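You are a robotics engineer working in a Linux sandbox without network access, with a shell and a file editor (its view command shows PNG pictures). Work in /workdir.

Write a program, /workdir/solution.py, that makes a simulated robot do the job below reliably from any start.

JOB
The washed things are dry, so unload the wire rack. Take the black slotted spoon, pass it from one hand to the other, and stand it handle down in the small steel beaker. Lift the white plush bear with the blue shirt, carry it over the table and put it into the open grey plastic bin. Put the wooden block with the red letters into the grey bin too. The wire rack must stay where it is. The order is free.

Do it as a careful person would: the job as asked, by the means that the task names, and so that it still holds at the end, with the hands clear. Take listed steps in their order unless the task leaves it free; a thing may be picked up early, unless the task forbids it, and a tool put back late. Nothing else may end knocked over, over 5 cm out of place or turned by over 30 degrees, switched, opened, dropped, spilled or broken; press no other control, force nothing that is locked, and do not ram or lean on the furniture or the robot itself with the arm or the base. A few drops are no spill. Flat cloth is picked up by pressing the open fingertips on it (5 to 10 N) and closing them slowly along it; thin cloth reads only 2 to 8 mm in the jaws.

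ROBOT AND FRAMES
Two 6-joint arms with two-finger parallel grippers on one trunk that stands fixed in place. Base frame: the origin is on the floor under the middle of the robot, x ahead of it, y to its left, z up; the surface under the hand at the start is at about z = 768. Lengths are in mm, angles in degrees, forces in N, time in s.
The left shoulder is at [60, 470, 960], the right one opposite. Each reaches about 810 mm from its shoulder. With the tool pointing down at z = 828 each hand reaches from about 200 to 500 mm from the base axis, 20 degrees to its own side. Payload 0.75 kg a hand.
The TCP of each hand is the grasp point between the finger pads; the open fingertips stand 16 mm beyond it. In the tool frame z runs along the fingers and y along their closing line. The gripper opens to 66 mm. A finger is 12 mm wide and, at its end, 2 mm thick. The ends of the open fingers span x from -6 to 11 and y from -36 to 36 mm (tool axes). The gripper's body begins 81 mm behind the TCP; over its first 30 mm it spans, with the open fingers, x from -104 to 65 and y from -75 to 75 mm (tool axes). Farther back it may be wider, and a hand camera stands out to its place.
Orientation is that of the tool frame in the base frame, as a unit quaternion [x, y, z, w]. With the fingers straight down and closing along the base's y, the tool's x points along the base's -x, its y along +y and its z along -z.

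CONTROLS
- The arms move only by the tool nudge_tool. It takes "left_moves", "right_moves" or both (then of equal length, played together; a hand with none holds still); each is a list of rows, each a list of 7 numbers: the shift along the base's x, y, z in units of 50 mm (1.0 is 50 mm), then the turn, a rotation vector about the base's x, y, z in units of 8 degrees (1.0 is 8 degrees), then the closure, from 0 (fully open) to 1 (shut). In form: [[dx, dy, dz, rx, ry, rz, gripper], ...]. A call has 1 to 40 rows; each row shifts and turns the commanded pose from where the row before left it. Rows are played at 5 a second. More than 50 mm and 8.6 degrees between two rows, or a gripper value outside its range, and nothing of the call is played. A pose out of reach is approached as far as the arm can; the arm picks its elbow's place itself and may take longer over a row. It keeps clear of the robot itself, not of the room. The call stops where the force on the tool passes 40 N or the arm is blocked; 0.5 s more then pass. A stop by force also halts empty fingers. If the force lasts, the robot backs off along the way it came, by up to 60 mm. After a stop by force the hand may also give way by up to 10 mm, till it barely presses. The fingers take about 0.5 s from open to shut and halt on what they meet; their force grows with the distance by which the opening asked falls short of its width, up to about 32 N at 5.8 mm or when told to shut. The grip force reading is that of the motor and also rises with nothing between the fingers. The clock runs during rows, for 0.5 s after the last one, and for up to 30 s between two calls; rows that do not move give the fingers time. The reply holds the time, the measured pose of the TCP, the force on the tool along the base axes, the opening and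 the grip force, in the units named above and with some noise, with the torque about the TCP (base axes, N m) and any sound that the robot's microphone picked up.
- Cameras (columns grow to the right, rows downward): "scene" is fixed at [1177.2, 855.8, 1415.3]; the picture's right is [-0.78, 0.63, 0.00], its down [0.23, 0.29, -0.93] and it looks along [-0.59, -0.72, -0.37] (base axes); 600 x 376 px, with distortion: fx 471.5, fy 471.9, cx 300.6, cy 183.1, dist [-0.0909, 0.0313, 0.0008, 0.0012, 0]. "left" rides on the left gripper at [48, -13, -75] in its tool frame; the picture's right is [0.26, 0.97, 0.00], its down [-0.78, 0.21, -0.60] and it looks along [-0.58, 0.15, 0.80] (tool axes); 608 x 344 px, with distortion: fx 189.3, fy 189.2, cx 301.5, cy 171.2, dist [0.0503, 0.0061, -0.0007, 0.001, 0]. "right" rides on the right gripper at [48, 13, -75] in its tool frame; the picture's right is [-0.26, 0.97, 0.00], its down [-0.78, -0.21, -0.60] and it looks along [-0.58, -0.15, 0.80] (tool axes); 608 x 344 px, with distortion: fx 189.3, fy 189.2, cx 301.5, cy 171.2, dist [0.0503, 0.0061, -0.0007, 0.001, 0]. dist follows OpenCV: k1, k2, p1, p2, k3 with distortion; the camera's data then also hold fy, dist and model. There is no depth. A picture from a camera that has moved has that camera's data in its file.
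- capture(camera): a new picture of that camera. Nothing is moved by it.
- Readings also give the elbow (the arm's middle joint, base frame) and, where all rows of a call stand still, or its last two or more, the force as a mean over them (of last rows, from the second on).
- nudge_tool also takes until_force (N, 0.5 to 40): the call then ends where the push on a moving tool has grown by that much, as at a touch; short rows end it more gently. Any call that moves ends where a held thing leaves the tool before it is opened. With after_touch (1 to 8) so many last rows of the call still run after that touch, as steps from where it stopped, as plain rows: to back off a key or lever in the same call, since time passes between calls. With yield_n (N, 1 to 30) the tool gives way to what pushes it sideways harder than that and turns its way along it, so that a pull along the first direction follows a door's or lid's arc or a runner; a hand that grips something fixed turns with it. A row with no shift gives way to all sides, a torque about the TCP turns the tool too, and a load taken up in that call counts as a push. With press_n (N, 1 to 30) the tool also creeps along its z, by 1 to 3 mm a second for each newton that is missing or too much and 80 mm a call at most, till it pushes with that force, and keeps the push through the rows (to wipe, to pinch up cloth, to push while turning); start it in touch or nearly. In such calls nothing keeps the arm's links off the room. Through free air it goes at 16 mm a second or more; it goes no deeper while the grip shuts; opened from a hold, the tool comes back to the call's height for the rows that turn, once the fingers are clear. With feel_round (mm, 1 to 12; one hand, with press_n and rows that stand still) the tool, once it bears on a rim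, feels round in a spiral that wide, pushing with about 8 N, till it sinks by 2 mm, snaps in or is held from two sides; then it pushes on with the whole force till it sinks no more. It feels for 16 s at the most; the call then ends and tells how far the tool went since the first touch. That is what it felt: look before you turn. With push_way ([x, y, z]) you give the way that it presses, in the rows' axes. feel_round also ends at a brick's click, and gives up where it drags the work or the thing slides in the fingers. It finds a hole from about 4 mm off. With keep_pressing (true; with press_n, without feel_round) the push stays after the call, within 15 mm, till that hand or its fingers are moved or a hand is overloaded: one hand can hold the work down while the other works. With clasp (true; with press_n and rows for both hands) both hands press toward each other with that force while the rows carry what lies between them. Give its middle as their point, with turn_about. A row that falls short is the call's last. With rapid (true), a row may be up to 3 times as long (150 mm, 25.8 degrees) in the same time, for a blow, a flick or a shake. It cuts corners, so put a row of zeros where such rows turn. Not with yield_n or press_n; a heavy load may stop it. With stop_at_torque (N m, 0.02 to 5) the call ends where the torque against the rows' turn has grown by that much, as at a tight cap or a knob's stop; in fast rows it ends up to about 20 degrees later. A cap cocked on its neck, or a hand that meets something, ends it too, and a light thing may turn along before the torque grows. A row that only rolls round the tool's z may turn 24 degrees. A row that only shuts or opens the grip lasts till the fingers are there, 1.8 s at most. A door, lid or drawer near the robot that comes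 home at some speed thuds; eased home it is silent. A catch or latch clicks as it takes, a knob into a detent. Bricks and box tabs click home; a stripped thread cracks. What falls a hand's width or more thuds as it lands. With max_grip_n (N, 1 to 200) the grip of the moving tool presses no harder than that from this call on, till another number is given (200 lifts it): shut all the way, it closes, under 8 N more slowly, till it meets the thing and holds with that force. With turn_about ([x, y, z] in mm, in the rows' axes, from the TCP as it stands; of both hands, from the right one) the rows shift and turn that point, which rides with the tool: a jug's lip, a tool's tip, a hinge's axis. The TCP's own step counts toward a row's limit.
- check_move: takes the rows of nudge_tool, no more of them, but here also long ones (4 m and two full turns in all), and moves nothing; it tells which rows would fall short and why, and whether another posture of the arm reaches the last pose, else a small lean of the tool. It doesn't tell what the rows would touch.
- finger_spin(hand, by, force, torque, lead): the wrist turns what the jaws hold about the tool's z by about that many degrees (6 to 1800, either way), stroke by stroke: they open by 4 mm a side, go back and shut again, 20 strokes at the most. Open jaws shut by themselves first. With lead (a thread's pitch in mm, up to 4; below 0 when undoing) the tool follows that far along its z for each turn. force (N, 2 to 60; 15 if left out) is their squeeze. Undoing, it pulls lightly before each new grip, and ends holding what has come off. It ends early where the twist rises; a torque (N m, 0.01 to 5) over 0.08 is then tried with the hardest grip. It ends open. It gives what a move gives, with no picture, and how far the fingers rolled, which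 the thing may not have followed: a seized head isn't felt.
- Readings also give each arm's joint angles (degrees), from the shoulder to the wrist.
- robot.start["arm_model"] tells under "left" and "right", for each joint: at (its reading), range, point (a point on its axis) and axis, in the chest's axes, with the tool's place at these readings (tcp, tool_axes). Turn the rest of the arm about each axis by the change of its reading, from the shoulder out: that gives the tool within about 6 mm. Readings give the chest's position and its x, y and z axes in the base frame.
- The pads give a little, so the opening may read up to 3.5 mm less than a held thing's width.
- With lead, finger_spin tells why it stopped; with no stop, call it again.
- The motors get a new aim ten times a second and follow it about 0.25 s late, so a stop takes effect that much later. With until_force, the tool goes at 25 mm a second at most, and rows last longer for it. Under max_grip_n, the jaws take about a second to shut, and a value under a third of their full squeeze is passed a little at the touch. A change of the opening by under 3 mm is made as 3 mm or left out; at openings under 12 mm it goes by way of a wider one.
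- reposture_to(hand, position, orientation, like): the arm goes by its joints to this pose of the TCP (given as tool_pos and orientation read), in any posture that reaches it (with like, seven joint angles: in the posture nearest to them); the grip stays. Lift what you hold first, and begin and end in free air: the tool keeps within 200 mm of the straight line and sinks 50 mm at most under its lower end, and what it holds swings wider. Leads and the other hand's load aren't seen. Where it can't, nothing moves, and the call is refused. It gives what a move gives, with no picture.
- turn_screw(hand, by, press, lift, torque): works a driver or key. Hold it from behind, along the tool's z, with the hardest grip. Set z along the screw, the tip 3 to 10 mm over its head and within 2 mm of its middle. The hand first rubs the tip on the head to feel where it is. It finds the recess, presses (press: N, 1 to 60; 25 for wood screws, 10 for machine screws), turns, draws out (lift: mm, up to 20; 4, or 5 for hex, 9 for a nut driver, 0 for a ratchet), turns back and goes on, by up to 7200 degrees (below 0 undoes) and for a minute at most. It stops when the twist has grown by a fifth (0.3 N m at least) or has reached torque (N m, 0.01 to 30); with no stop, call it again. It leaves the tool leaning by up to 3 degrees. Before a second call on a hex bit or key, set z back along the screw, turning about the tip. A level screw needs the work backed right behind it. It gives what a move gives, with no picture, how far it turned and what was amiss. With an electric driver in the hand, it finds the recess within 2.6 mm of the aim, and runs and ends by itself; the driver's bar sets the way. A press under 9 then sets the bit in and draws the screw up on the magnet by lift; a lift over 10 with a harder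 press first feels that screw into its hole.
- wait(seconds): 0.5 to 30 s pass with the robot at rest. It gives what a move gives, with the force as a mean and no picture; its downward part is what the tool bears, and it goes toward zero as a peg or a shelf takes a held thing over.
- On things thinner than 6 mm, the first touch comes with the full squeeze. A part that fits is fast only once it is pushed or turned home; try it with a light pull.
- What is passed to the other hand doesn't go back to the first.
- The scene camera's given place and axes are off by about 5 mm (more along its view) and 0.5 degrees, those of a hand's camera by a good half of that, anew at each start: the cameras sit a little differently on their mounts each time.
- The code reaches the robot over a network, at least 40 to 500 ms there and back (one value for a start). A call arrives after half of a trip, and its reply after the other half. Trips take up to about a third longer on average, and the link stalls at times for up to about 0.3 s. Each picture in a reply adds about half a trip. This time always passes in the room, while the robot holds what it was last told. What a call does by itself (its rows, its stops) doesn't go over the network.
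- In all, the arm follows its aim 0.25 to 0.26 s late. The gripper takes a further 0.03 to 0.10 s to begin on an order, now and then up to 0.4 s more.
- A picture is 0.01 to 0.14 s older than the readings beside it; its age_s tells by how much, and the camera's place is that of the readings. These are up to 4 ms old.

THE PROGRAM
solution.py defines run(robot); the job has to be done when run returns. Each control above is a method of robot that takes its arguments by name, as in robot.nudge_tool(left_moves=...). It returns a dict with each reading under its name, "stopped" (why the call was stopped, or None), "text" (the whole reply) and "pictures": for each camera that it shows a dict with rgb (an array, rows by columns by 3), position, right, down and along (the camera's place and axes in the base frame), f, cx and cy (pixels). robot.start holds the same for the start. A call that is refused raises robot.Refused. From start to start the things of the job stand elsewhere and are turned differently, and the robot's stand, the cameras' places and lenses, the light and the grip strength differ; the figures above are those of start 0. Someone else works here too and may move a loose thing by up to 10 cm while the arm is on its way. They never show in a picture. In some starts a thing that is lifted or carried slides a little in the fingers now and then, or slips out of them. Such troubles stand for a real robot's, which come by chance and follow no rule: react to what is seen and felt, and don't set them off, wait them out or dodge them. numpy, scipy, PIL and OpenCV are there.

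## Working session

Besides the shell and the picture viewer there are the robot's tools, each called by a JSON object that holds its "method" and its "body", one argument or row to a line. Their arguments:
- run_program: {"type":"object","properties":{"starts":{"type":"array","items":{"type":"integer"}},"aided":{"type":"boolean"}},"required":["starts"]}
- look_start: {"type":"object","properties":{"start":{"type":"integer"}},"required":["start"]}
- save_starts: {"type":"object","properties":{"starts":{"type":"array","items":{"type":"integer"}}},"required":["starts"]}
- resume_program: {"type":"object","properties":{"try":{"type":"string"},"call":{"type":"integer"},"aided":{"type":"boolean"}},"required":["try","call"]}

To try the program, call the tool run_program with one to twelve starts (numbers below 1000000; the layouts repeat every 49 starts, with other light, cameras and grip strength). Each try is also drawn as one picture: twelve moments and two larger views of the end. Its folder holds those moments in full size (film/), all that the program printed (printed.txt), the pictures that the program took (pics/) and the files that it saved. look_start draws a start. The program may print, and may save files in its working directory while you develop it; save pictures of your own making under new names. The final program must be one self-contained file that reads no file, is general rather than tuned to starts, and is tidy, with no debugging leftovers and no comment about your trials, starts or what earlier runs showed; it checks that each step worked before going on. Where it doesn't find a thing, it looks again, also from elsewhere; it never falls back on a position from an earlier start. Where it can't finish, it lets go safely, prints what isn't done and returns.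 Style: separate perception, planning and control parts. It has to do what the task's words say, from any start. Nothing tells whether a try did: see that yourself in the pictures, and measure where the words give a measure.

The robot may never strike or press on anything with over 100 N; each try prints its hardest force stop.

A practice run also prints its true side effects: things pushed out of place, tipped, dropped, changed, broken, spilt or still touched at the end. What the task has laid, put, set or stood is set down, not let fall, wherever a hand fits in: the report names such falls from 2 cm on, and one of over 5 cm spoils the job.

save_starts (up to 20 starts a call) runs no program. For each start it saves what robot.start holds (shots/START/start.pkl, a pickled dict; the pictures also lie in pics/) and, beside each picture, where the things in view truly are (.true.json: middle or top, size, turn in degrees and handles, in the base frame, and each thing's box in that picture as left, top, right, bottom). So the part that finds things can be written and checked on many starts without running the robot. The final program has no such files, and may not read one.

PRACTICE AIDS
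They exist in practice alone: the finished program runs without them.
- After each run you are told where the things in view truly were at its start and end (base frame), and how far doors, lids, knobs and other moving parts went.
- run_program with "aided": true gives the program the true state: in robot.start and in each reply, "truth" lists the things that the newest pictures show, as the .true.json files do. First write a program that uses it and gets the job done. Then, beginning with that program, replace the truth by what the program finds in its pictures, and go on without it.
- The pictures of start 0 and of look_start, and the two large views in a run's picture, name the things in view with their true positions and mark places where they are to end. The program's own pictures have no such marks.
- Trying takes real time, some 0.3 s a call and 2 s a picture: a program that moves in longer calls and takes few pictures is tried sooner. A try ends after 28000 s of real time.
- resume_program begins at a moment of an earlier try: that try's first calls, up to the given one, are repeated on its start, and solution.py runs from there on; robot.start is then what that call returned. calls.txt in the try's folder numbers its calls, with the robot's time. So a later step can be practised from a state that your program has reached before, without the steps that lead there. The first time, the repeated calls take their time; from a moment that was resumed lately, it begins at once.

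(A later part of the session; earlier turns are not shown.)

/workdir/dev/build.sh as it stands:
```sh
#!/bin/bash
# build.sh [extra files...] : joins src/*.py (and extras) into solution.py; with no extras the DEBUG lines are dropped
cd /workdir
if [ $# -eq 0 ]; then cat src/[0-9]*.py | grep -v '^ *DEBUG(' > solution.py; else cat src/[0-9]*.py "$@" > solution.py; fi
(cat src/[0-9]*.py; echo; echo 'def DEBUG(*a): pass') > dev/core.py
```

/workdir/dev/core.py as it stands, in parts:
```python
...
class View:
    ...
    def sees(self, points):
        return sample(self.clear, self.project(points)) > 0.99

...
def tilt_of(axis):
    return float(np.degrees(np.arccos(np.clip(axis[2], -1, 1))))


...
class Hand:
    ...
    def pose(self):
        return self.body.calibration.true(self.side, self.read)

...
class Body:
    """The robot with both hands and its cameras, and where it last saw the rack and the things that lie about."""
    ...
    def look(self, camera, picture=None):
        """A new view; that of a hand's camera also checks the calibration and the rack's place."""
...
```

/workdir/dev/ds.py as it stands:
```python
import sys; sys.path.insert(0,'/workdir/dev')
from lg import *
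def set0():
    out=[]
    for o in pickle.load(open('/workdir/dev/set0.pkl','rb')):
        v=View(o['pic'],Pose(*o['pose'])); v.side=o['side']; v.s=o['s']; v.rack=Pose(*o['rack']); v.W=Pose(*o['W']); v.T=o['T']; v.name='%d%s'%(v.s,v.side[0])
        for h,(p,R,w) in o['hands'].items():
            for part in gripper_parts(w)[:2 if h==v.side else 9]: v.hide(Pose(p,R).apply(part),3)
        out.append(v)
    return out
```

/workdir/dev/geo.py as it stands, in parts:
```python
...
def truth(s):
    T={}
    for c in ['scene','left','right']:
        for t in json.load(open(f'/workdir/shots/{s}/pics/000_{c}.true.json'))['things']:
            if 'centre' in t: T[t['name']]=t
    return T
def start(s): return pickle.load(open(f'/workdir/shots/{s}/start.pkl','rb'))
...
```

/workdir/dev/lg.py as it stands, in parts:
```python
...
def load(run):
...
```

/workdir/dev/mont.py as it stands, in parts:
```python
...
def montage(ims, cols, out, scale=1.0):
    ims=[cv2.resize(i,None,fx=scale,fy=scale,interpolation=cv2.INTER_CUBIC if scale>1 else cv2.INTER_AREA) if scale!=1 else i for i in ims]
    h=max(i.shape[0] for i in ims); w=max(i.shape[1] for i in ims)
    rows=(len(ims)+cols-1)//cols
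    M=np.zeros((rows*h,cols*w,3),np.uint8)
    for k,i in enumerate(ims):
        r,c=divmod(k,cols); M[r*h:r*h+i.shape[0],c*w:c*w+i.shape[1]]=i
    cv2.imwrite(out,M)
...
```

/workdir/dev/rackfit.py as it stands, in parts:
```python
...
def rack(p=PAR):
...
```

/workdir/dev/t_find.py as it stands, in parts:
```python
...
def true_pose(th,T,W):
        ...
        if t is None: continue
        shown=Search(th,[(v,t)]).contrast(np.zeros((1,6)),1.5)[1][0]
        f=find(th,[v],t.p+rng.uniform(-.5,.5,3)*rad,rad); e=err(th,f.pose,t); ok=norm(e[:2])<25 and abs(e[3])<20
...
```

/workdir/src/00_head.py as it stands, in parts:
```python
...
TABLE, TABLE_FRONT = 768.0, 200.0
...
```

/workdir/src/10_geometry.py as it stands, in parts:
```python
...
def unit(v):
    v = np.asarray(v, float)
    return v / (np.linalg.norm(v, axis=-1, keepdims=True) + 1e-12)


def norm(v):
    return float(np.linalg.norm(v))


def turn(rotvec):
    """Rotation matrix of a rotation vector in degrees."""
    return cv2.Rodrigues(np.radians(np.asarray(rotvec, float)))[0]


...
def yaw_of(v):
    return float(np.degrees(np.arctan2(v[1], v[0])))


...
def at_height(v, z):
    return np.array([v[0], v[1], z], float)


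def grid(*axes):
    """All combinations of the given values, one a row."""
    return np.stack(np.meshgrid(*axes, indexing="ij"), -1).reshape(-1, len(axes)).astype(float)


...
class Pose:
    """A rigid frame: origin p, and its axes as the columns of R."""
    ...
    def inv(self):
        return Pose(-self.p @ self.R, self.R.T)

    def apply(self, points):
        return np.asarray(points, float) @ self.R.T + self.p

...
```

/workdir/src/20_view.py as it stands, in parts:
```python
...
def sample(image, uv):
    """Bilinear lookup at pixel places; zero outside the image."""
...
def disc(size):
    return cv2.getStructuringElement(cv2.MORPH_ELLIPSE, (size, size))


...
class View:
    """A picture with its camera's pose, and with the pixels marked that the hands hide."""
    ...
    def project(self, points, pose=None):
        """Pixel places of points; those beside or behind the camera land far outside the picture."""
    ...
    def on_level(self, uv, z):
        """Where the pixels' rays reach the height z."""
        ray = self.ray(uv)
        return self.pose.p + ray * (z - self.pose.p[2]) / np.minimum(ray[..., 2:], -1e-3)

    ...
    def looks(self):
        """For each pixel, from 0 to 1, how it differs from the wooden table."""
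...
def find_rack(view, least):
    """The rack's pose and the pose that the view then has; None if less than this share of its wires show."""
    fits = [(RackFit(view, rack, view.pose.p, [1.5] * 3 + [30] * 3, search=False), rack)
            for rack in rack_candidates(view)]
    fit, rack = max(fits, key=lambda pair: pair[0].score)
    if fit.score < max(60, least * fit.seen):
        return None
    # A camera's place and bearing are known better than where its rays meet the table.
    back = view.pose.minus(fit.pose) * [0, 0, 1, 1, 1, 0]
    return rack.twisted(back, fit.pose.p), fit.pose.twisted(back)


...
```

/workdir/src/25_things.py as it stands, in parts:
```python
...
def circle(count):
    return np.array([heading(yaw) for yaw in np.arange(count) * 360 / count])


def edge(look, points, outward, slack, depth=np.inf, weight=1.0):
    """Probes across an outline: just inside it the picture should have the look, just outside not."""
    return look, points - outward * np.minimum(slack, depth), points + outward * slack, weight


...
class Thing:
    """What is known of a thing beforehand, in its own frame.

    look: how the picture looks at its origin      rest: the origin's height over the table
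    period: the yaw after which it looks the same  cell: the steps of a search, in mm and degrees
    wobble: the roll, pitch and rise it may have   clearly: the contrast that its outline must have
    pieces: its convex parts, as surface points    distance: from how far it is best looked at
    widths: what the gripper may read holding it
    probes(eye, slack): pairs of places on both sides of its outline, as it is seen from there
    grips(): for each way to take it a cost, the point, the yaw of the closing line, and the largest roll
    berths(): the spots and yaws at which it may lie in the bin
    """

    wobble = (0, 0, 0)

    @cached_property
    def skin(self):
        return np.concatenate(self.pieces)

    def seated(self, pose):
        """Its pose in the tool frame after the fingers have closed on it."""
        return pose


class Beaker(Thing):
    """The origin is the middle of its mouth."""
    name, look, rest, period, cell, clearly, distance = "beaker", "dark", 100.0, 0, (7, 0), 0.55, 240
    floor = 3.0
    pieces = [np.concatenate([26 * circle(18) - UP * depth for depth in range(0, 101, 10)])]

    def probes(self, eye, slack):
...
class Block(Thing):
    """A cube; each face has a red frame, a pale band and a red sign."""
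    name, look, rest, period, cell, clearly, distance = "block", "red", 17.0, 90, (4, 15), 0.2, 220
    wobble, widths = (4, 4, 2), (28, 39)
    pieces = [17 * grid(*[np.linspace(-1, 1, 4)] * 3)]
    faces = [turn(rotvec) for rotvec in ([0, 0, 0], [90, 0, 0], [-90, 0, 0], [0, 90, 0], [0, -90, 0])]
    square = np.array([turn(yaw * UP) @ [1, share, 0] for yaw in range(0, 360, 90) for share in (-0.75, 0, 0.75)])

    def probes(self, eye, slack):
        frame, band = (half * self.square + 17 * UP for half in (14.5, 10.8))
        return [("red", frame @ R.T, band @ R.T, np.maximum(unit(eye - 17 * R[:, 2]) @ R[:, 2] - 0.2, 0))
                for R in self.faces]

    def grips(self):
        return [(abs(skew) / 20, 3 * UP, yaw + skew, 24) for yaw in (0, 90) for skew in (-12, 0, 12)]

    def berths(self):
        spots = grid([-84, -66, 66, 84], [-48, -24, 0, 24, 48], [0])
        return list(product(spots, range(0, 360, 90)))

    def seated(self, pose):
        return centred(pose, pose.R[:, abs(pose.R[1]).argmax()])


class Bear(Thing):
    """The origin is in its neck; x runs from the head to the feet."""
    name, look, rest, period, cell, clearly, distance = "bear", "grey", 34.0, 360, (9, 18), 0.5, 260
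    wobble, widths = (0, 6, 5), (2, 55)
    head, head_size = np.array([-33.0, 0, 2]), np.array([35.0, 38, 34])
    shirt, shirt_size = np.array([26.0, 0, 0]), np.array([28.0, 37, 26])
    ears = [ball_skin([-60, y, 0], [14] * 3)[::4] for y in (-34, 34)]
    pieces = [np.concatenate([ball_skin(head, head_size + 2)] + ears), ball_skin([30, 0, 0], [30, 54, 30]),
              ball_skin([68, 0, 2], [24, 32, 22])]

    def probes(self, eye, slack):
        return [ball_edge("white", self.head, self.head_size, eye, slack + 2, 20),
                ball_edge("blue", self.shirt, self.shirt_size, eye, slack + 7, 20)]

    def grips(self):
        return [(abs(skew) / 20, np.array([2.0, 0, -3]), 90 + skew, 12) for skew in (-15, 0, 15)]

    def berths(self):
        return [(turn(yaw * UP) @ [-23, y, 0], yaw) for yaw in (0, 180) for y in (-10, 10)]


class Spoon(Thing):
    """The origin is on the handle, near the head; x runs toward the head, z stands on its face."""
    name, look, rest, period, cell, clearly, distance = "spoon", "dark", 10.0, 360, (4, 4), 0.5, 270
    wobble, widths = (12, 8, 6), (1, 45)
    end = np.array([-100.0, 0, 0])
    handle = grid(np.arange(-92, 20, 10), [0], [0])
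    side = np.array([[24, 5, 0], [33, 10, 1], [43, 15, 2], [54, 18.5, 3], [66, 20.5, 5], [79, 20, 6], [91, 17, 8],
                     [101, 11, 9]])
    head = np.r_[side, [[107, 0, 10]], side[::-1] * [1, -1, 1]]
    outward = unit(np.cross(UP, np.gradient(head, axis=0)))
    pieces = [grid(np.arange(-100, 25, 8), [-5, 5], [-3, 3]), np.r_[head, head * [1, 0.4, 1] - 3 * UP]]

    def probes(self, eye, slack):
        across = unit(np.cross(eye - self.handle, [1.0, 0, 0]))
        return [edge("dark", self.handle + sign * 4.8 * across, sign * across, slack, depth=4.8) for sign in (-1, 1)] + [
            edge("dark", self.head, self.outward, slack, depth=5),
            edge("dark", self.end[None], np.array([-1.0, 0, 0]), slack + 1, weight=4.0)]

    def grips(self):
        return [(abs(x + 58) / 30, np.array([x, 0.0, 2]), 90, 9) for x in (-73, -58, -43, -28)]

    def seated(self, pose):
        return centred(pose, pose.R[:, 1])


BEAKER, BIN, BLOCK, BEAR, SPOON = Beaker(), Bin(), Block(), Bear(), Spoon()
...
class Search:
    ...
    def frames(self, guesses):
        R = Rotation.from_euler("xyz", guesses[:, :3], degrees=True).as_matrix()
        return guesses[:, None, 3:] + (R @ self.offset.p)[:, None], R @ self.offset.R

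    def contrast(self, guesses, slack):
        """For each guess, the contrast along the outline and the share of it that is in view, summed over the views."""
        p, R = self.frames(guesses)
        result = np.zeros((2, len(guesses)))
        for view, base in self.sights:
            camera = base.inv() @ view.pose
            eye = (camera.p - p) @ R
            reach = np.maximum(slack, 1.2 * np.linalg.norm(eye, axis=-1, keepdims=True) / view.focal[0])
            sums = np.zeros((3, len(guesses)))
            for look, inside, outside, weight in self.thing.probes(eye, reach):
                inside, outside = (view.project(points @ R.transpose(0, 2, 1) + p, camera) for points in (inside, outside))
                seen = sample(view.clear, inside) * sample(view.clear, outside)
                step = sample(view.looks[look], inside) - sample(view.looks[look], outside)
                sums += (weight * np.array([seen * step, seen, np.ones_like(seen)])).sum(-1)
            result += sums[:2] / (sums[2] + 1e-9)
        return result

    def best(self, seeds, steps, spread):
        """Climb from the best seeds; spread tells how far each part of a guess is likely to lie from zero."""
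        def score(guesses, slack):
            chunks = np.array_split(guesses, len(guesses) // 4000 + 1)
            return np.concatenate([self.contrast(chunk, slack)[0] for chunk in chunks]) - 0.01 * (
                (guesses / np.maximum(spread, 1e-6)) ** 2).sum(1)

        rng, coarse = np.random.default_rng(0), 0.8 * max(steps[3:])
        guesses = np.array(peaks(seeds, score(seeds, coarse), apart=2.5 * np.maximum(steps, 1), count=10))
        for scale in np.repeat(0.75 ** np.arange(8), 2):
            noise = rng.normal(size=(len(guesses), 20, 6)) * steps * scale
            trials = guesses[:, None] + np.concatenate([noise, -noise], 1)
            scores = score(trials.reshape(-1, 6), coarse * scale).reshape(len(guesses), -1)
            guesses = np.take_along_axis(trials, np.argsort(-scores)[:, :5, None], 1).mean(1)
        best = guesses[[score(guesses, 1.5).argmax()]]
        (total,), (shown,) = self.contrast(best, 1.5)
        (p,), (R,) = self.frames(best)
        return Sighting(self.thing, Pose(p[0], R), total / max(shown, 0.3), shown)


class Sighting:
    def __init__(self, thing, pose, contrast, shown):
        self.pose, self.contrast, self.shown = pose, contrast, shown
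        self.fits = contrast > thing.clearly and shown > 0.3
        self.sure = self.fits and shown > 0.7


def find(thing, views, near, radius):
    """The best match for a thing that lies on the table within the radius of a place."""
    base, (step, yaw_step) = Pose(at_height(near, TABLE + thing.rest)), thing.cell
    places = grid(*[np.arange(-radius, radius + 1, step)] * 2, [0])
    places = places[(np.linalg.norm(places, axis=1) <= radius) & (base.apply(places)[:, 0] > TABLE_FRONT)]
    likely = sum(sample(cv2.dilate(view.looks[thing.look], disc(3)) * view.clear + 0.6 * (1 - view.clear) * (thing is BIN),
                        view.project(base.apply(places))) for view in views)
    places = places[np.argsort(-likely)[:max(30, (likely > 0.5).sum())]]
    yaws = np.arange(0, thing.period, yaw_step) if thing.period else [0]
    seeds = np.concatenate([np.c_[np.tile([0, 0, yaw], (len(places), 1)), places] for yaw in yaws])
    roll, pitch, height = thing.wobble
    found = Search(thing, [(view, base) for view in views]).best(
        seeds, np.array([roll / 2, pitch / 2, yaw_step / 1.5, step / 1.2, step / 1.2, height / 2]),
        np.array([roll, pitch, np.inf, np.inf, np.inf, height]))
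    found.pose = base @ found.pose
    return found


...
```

View /workdir/view/a.png

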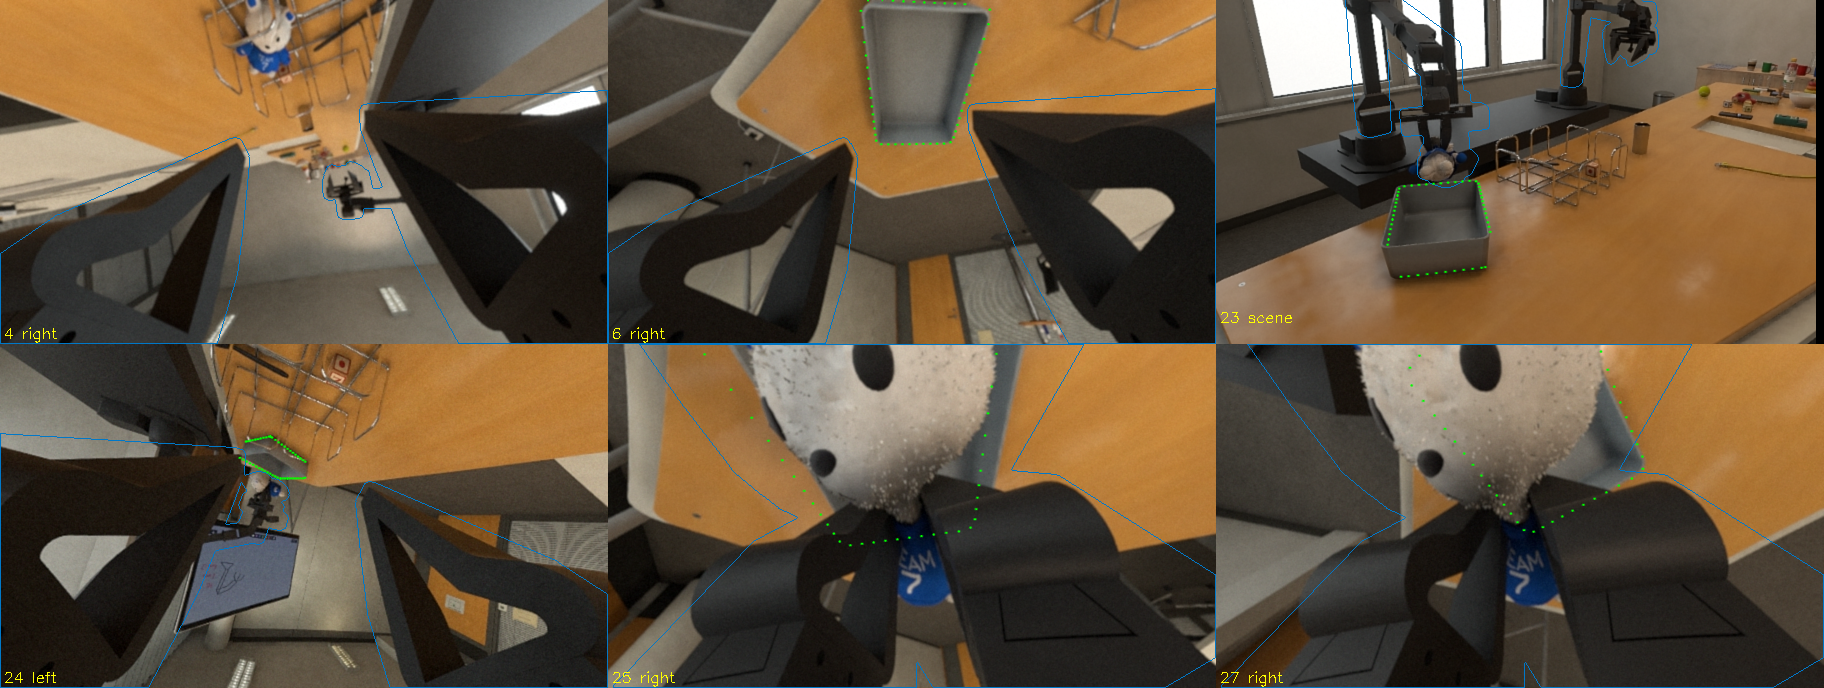

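```bash
cd /workdir && python - <<'EOF'
import re
def sub(path, old, new, count=1):
    s=open(path).read(); assert s.count(old)>=1, (path, old); open(path,'w').write(s.replace(old,new,count))
sub('src/20_view.py','''    @cached_property
    def wiry(self):''','''    @cached_property
    def tabletop(self):
        """The clear pixels that have the table behind them: those within the hull of all the wood in view."""
        wood = cv2.erode(((self.looks["grey"] < 0.3) * self.clear).astype(np.uint8), disc(3))
        spots = self.on_level(np.r_[[[0, 0]], 2 * np.argwhere(wood[::2, ::2])[:, ::-1]], TABLE)[1:]
        spots = spots[(spots[:, 0] > TABLE_FRONT - 40) & (np.hypot(spots[:, 0], spots[:, 1]) < 1300)]
        mask = np.zeros_like(self.clear)
        if len(spots) > 2:
            hull = spots[cv2.convexHull(spots[:, :2].astype(np.float32), returnPoints=False).ravel()]
            outline = np.linspace(hull, np.roll(hull, -1, 0), 12, axis=1).reshape(-1, 3)
            cv2.fillPoly(mask, [self.project(outline).round().astype(np.int32)], 1)
        return mask * self.clear

    @cached_property
    def wiry(self):''')
p='src/25_things.py'
sub(p,'''    wobble = (0, 0, 0)

''','''    wobble, plain, leans = (0, 0, 0), True, (-12, 0, 15, 30, 45, 60)

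    def mask(self, view):
        """The pixels that tell something about it."""
        return view.tabletop if self.plain else view.clear

''')
sub(p,'''    wobble, widths = (4, 4, 2), (28, 39)''','''    wobble, widths, plain = (4, 4, 2), (28, 39), False''')
sub(p,'''    wobble, widths = (0, 6, 5), (2, 55)''','''    wobble, widths, plain = (0, 6, 5), (2, 55), False''')
sub(p,'''        """For each guess, the contrast along the outline and the share of it that is in view, summed over the views."""
        p, R = self.frames(guesses)
        result = np.zeros((2, len(guesses)))
        for view, base in self.sights:
            camera = base.inv() @ view.pose''','''        """For each view and guess, the contrast along the outline and the share of the outline that shows."""
        p, R = self.frames(guesses)
        results = []
        for view, base in self.sights:
            camera, mask = base.inv() @ view.pose, self.thing.mask(view)''')
sub(p,'seen = sample(view.clear, inside) * sample(view.clear, outside)','seen = sample(mask, inside) * sample(mask, outside)')
sub(p,'''            result += sums[:2] / (sums[2] + 1e-9)
        return result''','''            results.append(sums[:2] / (sums[2] + 1e-9))
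        return np.stack(results, 1)''')
sub(p,'self.contrast(chunk, slack)[0] for','self.contrast(chunk, slack)[0].sum(0) for')
sub(p,'''        (total,), (shown,) = self.contrast(best, 1.5)
''','''        total, shown = max(self.contrast(best, 1.5)[..., 0].T, key=lambda view: view[0])
''')
sub(p,'self.sure = self.fits and shown > 0.7','self.sure = self.fits and shown > 0.55')
sub(p,'''    likely = sum(sample(cv2.dilate(view.looks[thing.look], disc(3)) * view.clear + 0.6 * (1 - view.clear) * (thing is BIN),
                        view.project(base.apply(places))) for view in views)''','''    likely = sum(sample(cv2.dilate(view.looks[thing.look] * thing.mask(view), disc(3)), view.project(base.apply(places)))
                 for view in views)''')
sub(p,'''            edge("dark", self.end[None], np.array([-1.0, 0, 0]), slack + 1, weight=4.0)]''','''            edge("dark", self.end + [5, 0, 0] + 5 * self.round, self.round, slack, depth=4, weight=2.0)]''')
sub(p,'''    handle = grid(np.arange(-92, 20, 10), [0], [0])
''','''    handle, round = grid(np.arange(-92, 20, 10), [0], [0]), circle(8)[3:6]
''')
s=open('dev/t_find.py').read()
s=s.replace("contrast(np.zeros((1,6)),1.5)[1][0]","contrast(np.zeros((1,6)),1.5)[1][0][0]").replace('f.good','f.sure')
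open('dev/t_find.py','w').write(s)
EOF
dev/build.sh dev/logwrap.py; (python dev/t_find.py bin slr 130 > /tmp/a.txt; cp view/a.png view/bin.png; python dev/t_find.py beaker slr 130 >> /tmp/a.txt; cp view/a.png view/beaker.png) ; cat /tmp/a.txt;  python dev/t_find.py spoon lr 130
```

```text
1s 0.77 0.73 0.26 False [ -7.7 -24.3   0.   -0.3]
1r 0.63 0.59 0.64 True [-16.7 -33.6   0.    3.7]
7s 0.96 1.00 0.25 False [ 21.2  65.7   0.  -65.7]
17s 0.67 0.67 0.34 False [-2.2 -0.7  0.  -0.8]
19s 1.00 1.00 0.36 False [ 0.6 -1.8  0.  -0.7]
21s 0.63 0.65 0.37 False [10.  -7.3  0.   2.5]
23r 0.49 0.65 0.42 True [ 52.2 -27.5   0.  -87. ]
29r 0.54 0.69 0.49 True [-47.8 -11.5   0.  -89.7]
32s 1.00 1.00 0.38 False [4.3 6.9 0.  0.1]
32r 0.63 0.69 0.53 True [-49.5  -7.8   0.  -89.4]
37s 0.67 0.65 0.38 False [ 0.2 -4.4  0.   2.5]
45s 1.00 1.00 0.40 False [-2.7 -4.   0.   0.8]
46s 0.71 0.73 0.38 False [ -4.6 -14.9   0.    3.7]
48s 1.00 1.00 0.36 False [ 0.5 -2.1  0.  73.2]
51s 0.67 0.67 0.36 False [-2.6 -4.2  0.   1.4]
52s 0.98 0.98 0.30 False [ 5.  -6.   0.  -1.3]
55s 0.95 0.93 0.37 False [-5.2 -6.9  0.   1. ]
bin 138 visible 74 good 68 false 4 contrast [0.42 0.61 0.85] wrong [0.19 0.39 0.64] err [ 1.4  -2.63  0.    0.38] [3.18 4.12 0.   0.72] time 0.16
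0s 1.00 1.00 0.44 False [-5.5  1.4  0.   0. ]
1s 1.00 0.39 0.46 False [-106.3  -76.7    0.     0. ]
2s 1.00 1.00 0.49 False [ -4.2 -18.2   0.    0. ]
3s 0.95 1.00 0.46 False [ 9.1 -0.3  0.   0. ]
8s 1.00 1.00 0.46 False [-11.6 -43.5   0.    0. ]
11s 1.00 1.00 0.48 False [-1.1 -1.3  0.   0. ]
13s 1.00 1.00 0.47 False [-2.2 -3.   0.   0. ]
21s 1.00 1.00 0.46 False [ 2.3 -8.9  0.   0. ]
23s 1.00 1.00 0.41 False [-0.2  0.5  0.   0. ]
24s 1.00 1.00 0.36 False [ -6.1 -11.8   0.    0. ]
25s 1.00 1.00 0.39 False [ 0.2 -1.6  0.   0. ]
29s 1.00 1.00 0.51 False [ -13.5 -109.4    0.     0. ]
30s 1.00 1.00 0.52 False [-7.8 -4.1  0.   0. ]
32s 1.00 1.00 0.42 False [2.7 1.4 0.  0. ]
34s 0.00 0.88 0.57 True [ 37.8 -69.9   0.    0. ]
35s 1.00 1.00 0.50 False [  7.1 -21.4   0.    0. ]
37s 1.00 1.00 0.37 False [ -4.  -16.2   0.    0. ]
38s 1.00 1.00 0.37 False [ 3.8 -2.6  0.   0. ]
39s 1.00 1.00 0.25 False [-11.  -28.1   0.    0. ]
43s 1.00 1.00 0.49 False [ -3.9 -17.6   0.    0. ]
44s 0.81 0.98 0.37 False [  6.7 -20.8   0.    0. ]
45s 1.00 1.00 0.53 False [10.5  1.6  0.   0. ]
46s 1.00 1.00 0.52 False [10.3  2.2  0.   0. ]
47s 1.00 1.00 0.36 False [ -8.8 -28.2   0.    0. ]
49s 1.00 1.00 0.42 False [ -7.9 -12.6   0.    0. ]
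50s 1.00 1.00 0.18 False [ 3.9 -8.2  0.   0. ]
51s 0.71 1.00 0.39 False [  6.9 -81.5   0.    0. ]
52s 0.00 0.59 0.63 True [66.8 61.6  0.   0. ]
55s 1.00 1.00 0.48 False [5.5 0.5 0.  0. ]
beaker 180 visible 87 good 62 false 2 contrast [0.62 0.83 0.97] wrong [0.   0.38 0.63] err [-0.74  1.42  0.    0.  ] [2.62 3.36 0.   0.  ] time 0.05
5l 0.51 0.65 0.51 True [107.3   7.5  -2.5 178.7]
7l 0.55 0.55 0.86 True [ 93.7   2.8  -1.5 176.8]
9r 0.45 0.65 0.56 True [  74.3   11.7   -2.  -176.5]
10l 0.47 0.67 0.55 True [115.7   6.8   1.1 179.2]
11l 0.51 0.55 0.84 True [ 88.7   1.9  -1.1 176.2]
13r 0.00 0.55 0.53 True [156.4  -0.6  -1.9 -92.9]
16l 0.60 0.66 0.70 True [ 92.2   3.3  -4.9 175.8]
22r 0.48 0.83 0.53 True [81.2 11.9 -1.7 -8.5]
27r 0.43 0.66 0.54 True [  73.4   10.6   -1.7 -175.7]
29r 0.43 0.62 0.53 True [  74.4   12.1   -2.2 -175.9]
47l 0.55 0.60 0.88 True [ 88.6   2.8  -1.3 172.7]
53r 0.43 0.60 0.54 True [40.7  8.   0.1 -2.4]
spoon 120 visible 38 good 69 false 12 contrast [0.61 0.76 0.87] wrong [0.5  0.65 0.88] err [ 3.89  0.5  -2.37  0.19] [6.84 1.2  1.31 3.94] time 0.22
```

View /workdir/view/bin.png

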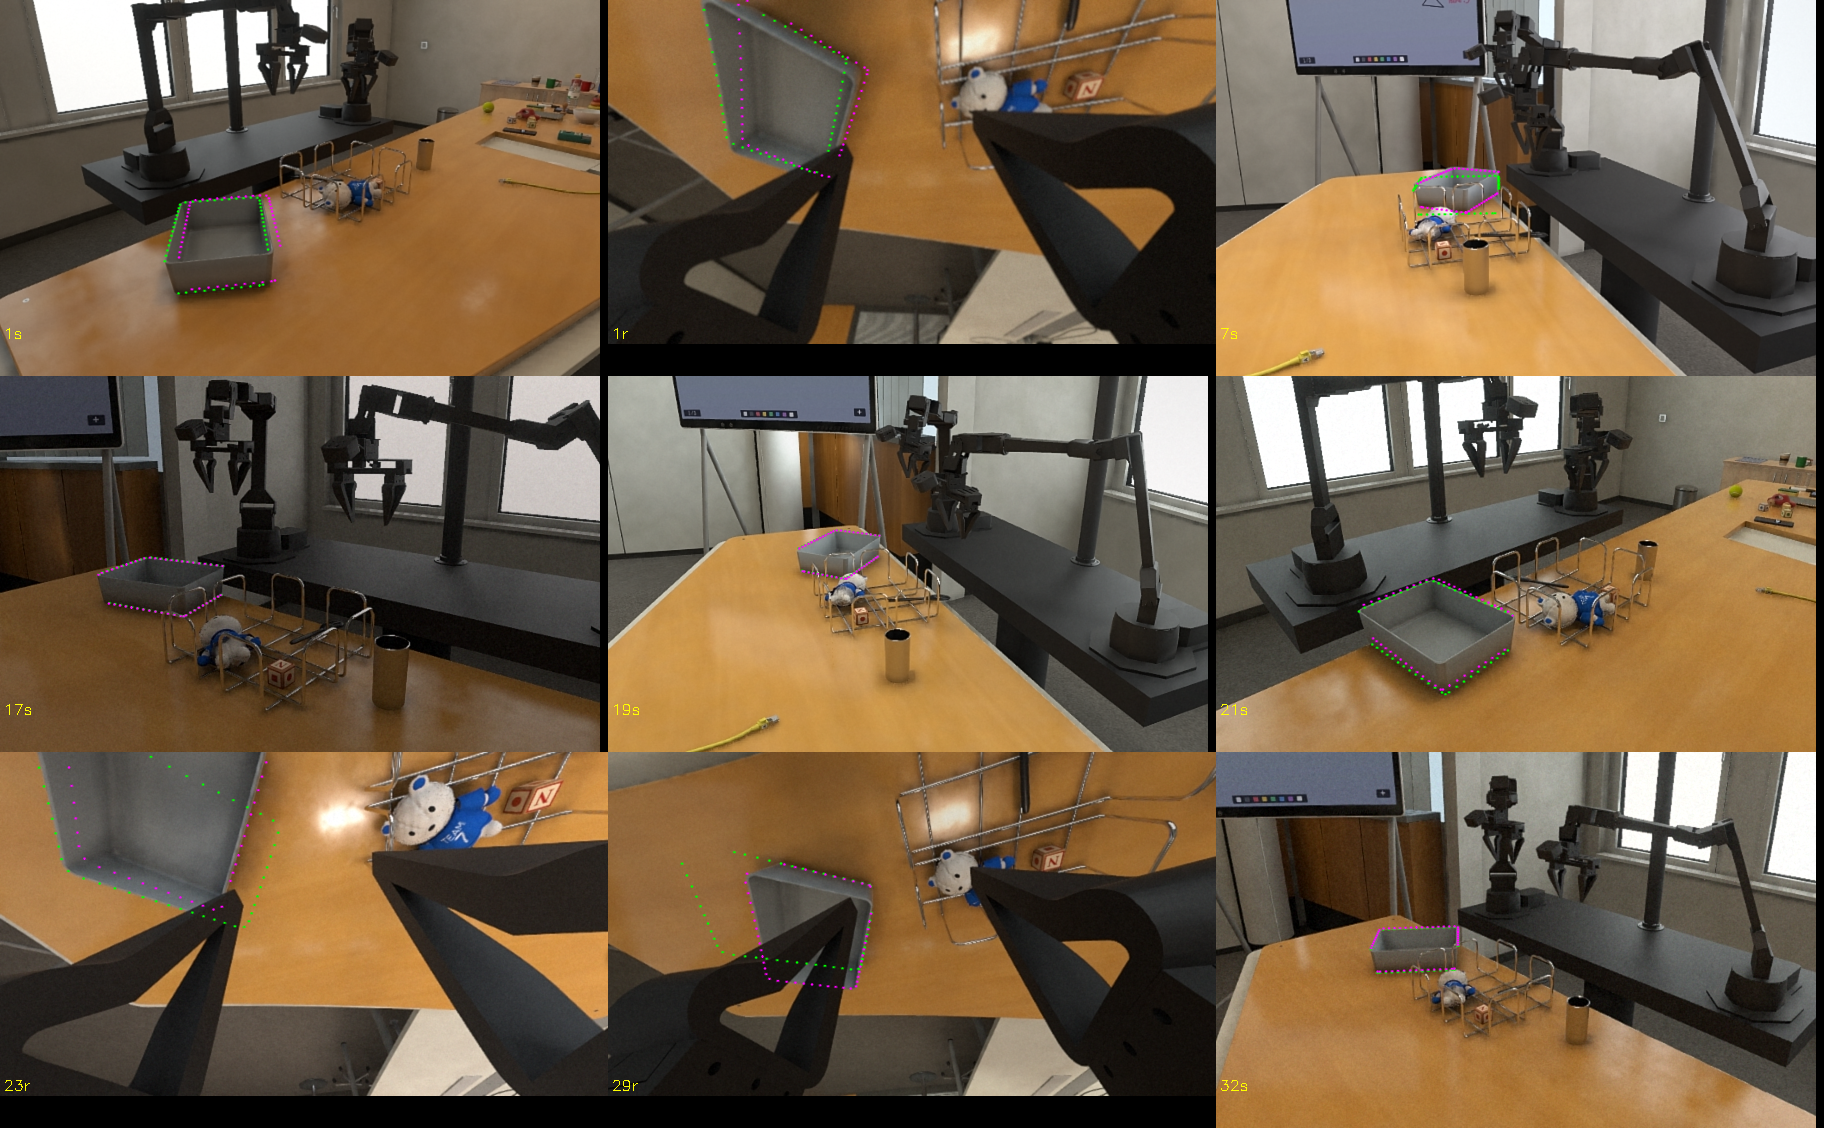

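```bash
cd /workdir && cat dev/geo.py | head -30; python - <<'EOF'
import sys; sys.path.insert(0,'dev')
import geo, collections
S=collections.defaultdict(collections.Counter)
for s in range(60):
    for n,t in geo.truth(s).items():
        S[n][tuple(t.get('size',()))]+=1
for n in S: print(n,dict(S[n]))
print(geo.truth(1)['grey toy bin']); print(geo.truth(23)['grey toy bin']); print(geo.truth(29)['grey toy bin'])
EOF
```

```text
import json,pickle,glob,numpy as np,cv2
from scipy.spatial.transform import Rotation as Rot
np.set_printoptions(precision=2, suppress=True, linewidth=200)
class Cam:
    def __init__(s,p):
        s.t=np.array(p['position'],float); R=np.array([p['right'],p['down'],p['along']],float).T
        u,_,v=np.linalg.svd(R); s.R=u@v
        s.fx=p['f']; s.fy=p['fy']; s.cx=p['cx']; s.cy=p['cy']; s.d=np.array(p['dist'],float); s.rgb=p.get('rgb')
    def moved(s,rv,dt):
        import copy
        c=copy.copy(s); c.R=Rot.from_rotvec(rv,degrees=True).as_matrix()@s.R; c.t=s.t+dt; return c
    def proj(s,P):
        q=(np.asarray(P,float)-s.t)@s.R
        z=np.maximum(q[...,2],1e-3); x=q[...,0]/z; y=q[...,1]/z
        r2=x*x+y*y; k1,k2,p1,p2,k3=s.d; f=1+k1*r2+k2*r2*r2
        return np.stack([s.fx*(x*f+2*p1*x*y+p2*(r2+2*x*x))+s.cx, s.fy*(y*f+p1*(r2+2*y*y)+2*p2*x*y)+s.cy],-1)
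    def rays(s,uv):
        uv=np.asarray(uv,float); K=np.array([[s.fx,0,s.cx],[0,s.fy,s.cy],[0,0,1]])
        n=cv2.undistortPointsIter(uv.reshape(-1,1,2),K,s.d,None,None,(3,30,1e-6)).reshape(-1,2)
        d=np.c_[n,np.ones(len(n))]@s.R.T
        return (d/np.linalg.norm(d,axis=1,keepdims=True)).reshape(uv.shape[:-1]+(3,))
    def onz(s,uv,z):
        d=s.rays(uv); return s.t+d*((z-s.t[2])/d[...,2:3])
def truth(s):
    T={}
    for c in ['scene','left','right']:
        for t in json.load(open(f'/workdir/shots/{s}/pics/000_{c}.true.json'))['things']:
            if 'centre' in t: T[t['name']]=t
    return T
def start(s): return pickle.load(open(f'/workdir/shots/{s}/start.pkl','rb'))
slotted spoon {(41.0, 12.0, 208.0): 60}
plush toy {(): 60}
letter block {(34.0, 34.0, 34.0): 60}
steel beaker {(52.0, 51.0, 100.0): 60}
wire rack {(327.0, 292.0, 112.0): 60}
grey toy bin {(260.0, 190.0, 75.0): 46}
{'name': 'grey toy bin', 'centre': [426.0, -551.0, 805.0], 'size': [260.0, 190.0, 75.0], 'yaw': 142.0, 'tilt': 0, 'foot_top_z': [768.0, 843.0], 'box': [93, -3, 254, 171]}
{'name': 'grey toy bin', 'centre': [370.0, -498.0, 805.0], 'size': [260.0, 190.0, 75.0], 'yaw': -39.0, 'tilt': 0, 'foot_top_z': [768.0, 843.0], 'box': [31, -22, 268, 160]}
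{'name': 'grey toy bin', 'centre': [563.0, -500.0, 805.0], 'size': [260.0, 190.0, 75.0], 'yaw': -30.0, 'tilt': 0, 'foot_top_z': [768.0, 843.0], 'box': [138, 110, 265, 239]}
```

```bash
cd /workdir && python - <<'EOF'
import sys; sys.path.insert(0,'dev')
from t_find import *
import geo
log,V=load('008_start1')
for t in log[0][2]['truth']:
    if 'centre' in t: print(t['name'],t['centre'],t.get('yaw'))
print({n:(t['centre'],t.get('yaw')) for n,t in geo.truth(1).items()})
print(V[0].rack.p, yaw_of(V[0].rack.R[:,0]))
S=set0()
for v in S:
    if v.s in (1,23,21): print(v.name,v.rack.p,yaw_of(v.rack.R[:,0]),v.W.p,yaw_of(v.W.R[:,0]),v.pose.p)
print([(v.side,v.pose.p) for v in V[:3]])
E=np.array([np.r_[v.rack.p[:2]-v.T['wire rack']['centre'][:2], yaw_of(v.W.R[:,0])] for v in S if v.side=='scene'])
print(E.mean(0),E.std(0),abs(E).max(0))
EOF
```

```text
slotted spoon [291.0, -96.0, 779.0] -84.0
plush toy [476.0, -174.0, 802.0] None
letter block [482.0, -35.0, 785.0] -90.0
wire rack [422.0, -115.0, 823.0] -91.0
steel beaker [497.0, 245.0, 818.0] -177.0
grey toy bin [426.0, -551.0, 805.0] 142.0
{'slotted spoon': ([291.0, -96.0, 779.0], -84.0), 'plush toy': ([476.0, -174.0, 802.0], None), 'letter block': ([482.0, -35.0, 785.0], -90.0), 'wire rack': ([422.0, -115.0, 823.0], -91.0), 'steel beaker': ([497.0, 245.0, 818.0], -177.0), 'grey toy bin': ([426.0, -551.0, 805.0], 142.0)}
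[400.69 -69.01 768.  ] -0.8712623750935977
1s [400.69 -69.01 768.  ] -0.8712623750935977 [-21.57  45.04   0.  ] 0.12873762490640225 [ 993.8  -931.1  1234.16]
1r [400.69 -69.01 768.  ] -0.8712623750935977 [-21.57  45.04   0.  ] 0.12873762490640225 [ 339.03 -245.23 1202.76]
1l [400.69 -69.01 768.  ] -0.8712623750935977 [-21.57  45.04   0.  ] 0.12873762490640225 [ 293.7    67.62 1107.37]
21s [406.21 -50.72 768.  ] -2.445367282089305 [-14.02  24.9    0.  ] -1.4453672820893049 [ 889.   -725.2  1220.28]
21r [406.21 -50.72 768.  ] -2.445367282089305 [-14.02  24.9    0.  ] -1.4453672820893049 [ 218.11 -157.07 1170.07]
21l [406.21 -50.72 768.  ] -2.445367282089305 [-14.02  24.9    0.  ] -1.4453672820893049 [ 284.75   88.53 1099.45]
23s [426.93 -74.14 768.  ] -0.8810366486865138 [  4.8  -10.01   0.  ] 0.11896335131348615 [1019.3   893.1  1330.46]
23r [426.93 -74.14 768.  ] -0.8810366486865138 [  4.8  -10.01   0.  ] 0.11896335131348615 [ 412.03 -352.09 1145.84]
23l [426.93 -74.14 768.  ] -0.8810366486865138 [  4.8  -10.01   0.  ] 0.11896335131348615 [ 296.65   71.72 1098.85]
[('scene', array([ 993.8 , -931.1 , 1234.16])), ('right', array([ 303.53, -251.53, 1156.01])), ('left', array([ 292.62,   67.85, 1106.88]))]
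[-3.59  1.16 -0.26] [ 8.19 12.03  0.59] [32.72 45.99  2.56]
```

```bash
cd /workdir && python - <<'EOF'
def sub(path, old, new, count=1):
    s=open(path).read(); assert s.count(old)>=1, (path, old); open(path,'w').write(s.replace(old,new,count))
sub('src/20_view.py','[1.5] * 3 + [30] * 3, search=False)','[0.4, 0.4, 3, 30, 30, 4], search=False)')
EOF
dev/build.sh dev/logwrap.py
cat > dev/mkset.py <<'EOF'
import sys; sys.path.insert(0,'/workdir/dev')
from lg import *
import geo
class Fake:
    def __init__(s,st): s.start=st
out=[]; E=[]
for s in range(60):
    st=geo.start(s); T=geo.truth(s); b=Body(Fake(st)); f=find_rack(View(st['pictures']['scene']),0.22)
    if not f: print(s,'no rack'); continue
    b.rack,b.scene_pose=f; t=T['wire rack']; W=b.rack@Pose(at_height(t['centre'],TABLE),turn([0,0,t['yaw']+90])).inv()
    E.append(np.r_[b.rack.p[:2]-t['centre'][:2],yaw_of(W.R[:,0])])
    for side,pic in st['pictures'].items():
        v=b.look(side,pic)
        if side!='scene' and not v.fitted: print(s,side,'not fitted'); continue
        out.append(dict(pic=pic,pose=(v.pose.p,v.pose.R),side=side,s=s,rack=(b.rack.p,b.rack.R),W=(W.p,W.R),T=T,clear=np.packbits(v.clear>.5)))
E=np.array(E); print(E.mean(0),E.std(0),abs(E).max(0))
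pickle.dump(out,open('/workdir/dev/set0.pkl','wb'))
EOF
python - <<'EOF'
s=open('/workdir/dev/ds.py').read()
a=s.index("        for h,(p,R,w)"); b=s.index("        out.append")
open('/workdir/dev/ds.py','w').write(s[:a]+"        v.clear=np.unpackbits(o['clear'])[:v.clear.size].reshape(v.clear.shape).astype(np.float32)\n"+s[b:])
EOF
time python dev/mkset.py
```

```text
4 right not fitted
[-3.52  0.74 -0.25] [ 7.4  10.33  0.48] [29.09 29.89  1.37]
real	1m9.378s
user	1m18.555s
sys	0m2.167s
```

```bash
cd /workdir && python - <<'EOF'
def sub(path, old, new, count=1):
    s=open(path).read(); assert s.count(old)>=1, (path, old); open(path,'w').write(s.replace(old,new,count))
p='src/25_things.py'
s=open(p).read()
a=s.index("        best = guesses[[score(guesses, 1.5).argmax()]]"); b=s.index("def find(thing")
s=s[:a]+'''        best = guesses[[score(guesses, 1.5).argmax()]]
        ((p,),), (R,) = self.frames(best)
        totals, shares = self.contrast(best, 1.5)[..., 0]
        index, pose = totals.argmax(), Pose(p, R)
        view, base = self.sights[index]
        in_view = view.sees((base @ pose).apply(self.thing.skin)).mean()
        return Sighting(self.thing, pose, totals[index] / max(shares[index], 0.3), shares[index], in_view)


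class Sighting:
    """A thing's likeliest pose, judged in the view that shows it best."""

    def __init__(self, thing, pose, contrast, shown, in_view):
        self.pose, self.contrast, self.shown, self.in_view = pose, contrast, shown, in_view
        self.fits = contrast > thing.clearly and shown > 0.3
        self.sure = self.fits and shown > 0.45 and in_view > 0.8


'''+s[b:]
open(p,'w').write(s)
EOF
dev/build.sh dev/logwrap.py; (python dev/t_find.py bin slr 130 > /tmp/a.txt; cp view/a.png view/bin.png; python dev/t_find.py beaker lr 130 >> /tmp/a.txt; cp view/a.png view/beaker.png) ; cat /tmp/a.txt;  python dev/t_find.py spoon lr 130
python - <<'EOF'
import sys; sys.path.insert(0,'/workdir/dev')
from t_find import *
S=set0(); out=[]
for v in S:
    t=true_pose(BEAKER,v.T,v.W)
    if v.side!='scene' and v.sees(t.apply(BEAKER.skin)).mean()>.9: out.append((tilt_of(unit(v.pose.p-t.p)),v,t))
for r in ('008_start0','007_start0','006_start36'):
    try: log,V=load(r)
    except Exception as e: print(e); continue
    T={t['name']:t for t in log[0][2].get('truth') or []}
    if not T: continue
    for v in V:
        if v.rack is None or v.side=='scene': continue
        t=T['wire rack']; W=v.rack@Pose(at_height(t['centre'],TABLE),turn([0,0,t['yaw']+90])).inv(); t=true_pose(BEAKER,T,W)
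        if v.sees(t.apply(BEAKER.skin)).mean()>.9: out.append((tilt_of(unit(v.pose.p-t.p)),v,t))
out.sort(key=lambda o:o[0]); ims=[]
for a,v,t in out[:40]+out[40::3][:10]:
    u=v.project(t.p); im=cv2.resize(cv2.getRectSubPix(cv2.cvtColor(v.rgb,4),(80,80),(float(u[0]),float(u[1]))),None,fx=2.25,fy=2.25)
    f=find(BEAKER,[v],t.p,60); cv2.putText(im,'%.0f c%.2f e%.0f'%(a,f.contrast,norm(f.pose.p-t.p)),(3,12),0,.45,(0,255,255)); ims.append(im)
montage(ims,10,'/workdir/view/a.png')
EOF
```

```text
1s 0.73 0.73 0.37 False [ -0.6 -12.2   0.   -0.1]
3r 0.63 0.65 0.82 False [ 1.9 -0.8  0.  -0.3]
7s 0.96 0.97 0.24 False [ 19.2  61.4   0.  -66.7]
11r 0.71 0.73 0.76 False [-1.8  1.3  0.  -0.4]
15r 0.67 0.65 0.69 False [ 0.1 -2.8  0.   0.1]
17s 0.67 0.67 0.35 False [-1.1 -0.5  0.  -1.1]
19s 1.00 1.00 0.36 False [  1.3 -11.7   0.   -0.3]
20r 0.76 0.78 0.59 False [-2.3  2.1  0.  -0.2]
21s 0.63 0.65 0.37 False [10.5 -7.1  0.   2.1]
24r 0.68 0.67 0.80 False [ 0.2  0.3  0.  -0.1]
27r 0.67 0.67 0.67 False [-1.1 -0.8  0.   0.3]
29r 0.63 0.71 0.49 False [-48.  -11.6   0.  -89.7]
32s 1.00 1.00 0.38 False [2.9 3.7 0.  0.2]
32r 0.63 0.64 0.90 False [-0.8  1.1  0.   0.6]
34r 0.76 0.75 0.68 False [-0.8 -1.   0.  -0.2]
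39r 0.78 0.76 0.79 False [-0.7 -0.3  0.  -0.1]
45s 1.00 1.00 0.39 False [-1.8 -4.6  0.   1. ]
45r 0.63 0.63 0.86 False [ 0.9 -0.3  0.   0.2]
46s 0.72 0.73 0.38 False [ -4.8 -13.2   0.    4.3]
46r 0.67 0.68 0.71 False [-0.6 -3.2  0.   0.3]
47r 0.73 0.73 0.78 False [-0.7  1.2  0.   0.4]
48s 1.00 1.00 0.37 False [ 0.7 -6.   0.  73.6]
48r 0.75 0.74 0.80 False [ 0.8 -0.8  0.   0.5]
51s 0.67 0.67 0.36 False [-1.8 -3.1  0.   1.5]
52s 0.98 0.96 0.32 False [ 0.6 -7.4  0.  -1.5]
52r 0.67 0.69 0.76 False [ 1.5 -2.   0.  -0.6]
55s 0.96 0.94 0.37 False [-4.6 -6.9  0.   1. ]
59r 0.73 0.75 0.52 False [-4.   1.1  0.   0.7]
bin 137 visible 72 good 49 false 0 contrast [0.43 0.56 0.83] wrong [0.2  0.38 0.49] err [ 1.12 -3.8   0.    0.49] [3.01 4.3  0.   0.6 ] time 0.16
19l 0.67 0.60 0.86 False [-0.8  5.8  0.   0. ]
beaker 119 visible 33 good 33 false 0 contrast [0.69 0.87 0.97] wrong [0.   0.1  0.68] err [-1.75  0.32  0.    0.  ] [1.14 1.3  0.   0.  ] time 0.05
8r 0.79 0.79 0.79 False [-3.3 -0.7 -2.   2.4]
10r 0.74 0.77 0.81 False [ 3.6  1.2 -1.9  1.9]
11l 0.61 0.70 0.76 False [ 4.8 -1.2 -3.5 -6.8]
13l 0.65 0.60 0.65 False [-3.  -0.2 -1.5 -2.4]
14r 0.70 0.74 0.81 False [ 4.8  0.7 -2.6  2.5]
14l 0.71 0.73 0.76 False [ 3.5  0.6 -1.3 -4.7]
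21r 0.64 0.68 0.74 False [ 5.1 -0.1 -1.1  3.8]
22r 0.48 0.83 0.53 True [81.2 12.4 -2.8 -8.7]
24l 0.63 0.64 0.68 False [-2.   1.3 -0.  -3.5]
27l 0.68 0.70 0.79 False [ 4.4 -0.4 -3.8 -3.2]
28r 0.70 0.74 0.82 False [ 4.3  0.8 -2.3  4. ]
31r 0.79 0.79 0.77 False [ 1.2 -0.2 -0.5  2.1]
33r 0.74 0.79 0.77 False [ 1.6  0.3 -2.1  2.9]
34l 0.79 0.79 0.69 False [ 1.6  0.1 -3.3 -3. ]
36l 0.72 0.74 0.64 False [ 3.6  0.2 -2.3 -1.8]
37r 0.74 0.77 0.79 False [ 5.3  0.8 -2.5  3.8]
38r 0.47 0.83 0.55 True [90.3 12.9 -2.1 -9.6]
39r 0.74 0.77 0.83 False [ 6.   0.6 -1.6  4.2]
40r 0.70 0.75 0.74 False [ 2.1  0.6 -2.   3.4]
41l 0.74 0.79 0.74 False [ 3.2 -0.3 -4.9 -3.1]
44l 0.64 0.66 0.69 False [ 2.6  0.9 -0.5 -2.4]
50r 0.74 0.79 0.79 False [ 6.2  1.7 -3.5  2.2]
50l 0.62 0.64 0.71 False [ 2.1 -1.  -5.  -2.7]
51r 0.70 0.74 0.77 False [ 1.3  0.8 -2.7  2.9]
53l 0.64 0.68 0.67 False [-3.6 -0.5 -4.9 -4.1]
54r 0.66 0.70 0.85 False [ 4.4  0.5 -2.6  5.1]
55l 0.70 0.74 0.69 False [ 5.8  1.2 -0.6 -4.8]
58r 0.69 0.70 0.76 False [ 1.5  1.3 -2.8  1.6]
58l 0.64 0.63 0.71 False [ 3.  -0.4 -4.3 -1.9]
spoon 119 visible 40 good 16 false 2 contrast [0.64 0.76 0.83] wrong [0.47 0.6  0.87] err [-0.81 -0.49 -2.35  2.89] [2.85 0.83 1.19 2.62] time 0.24
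```

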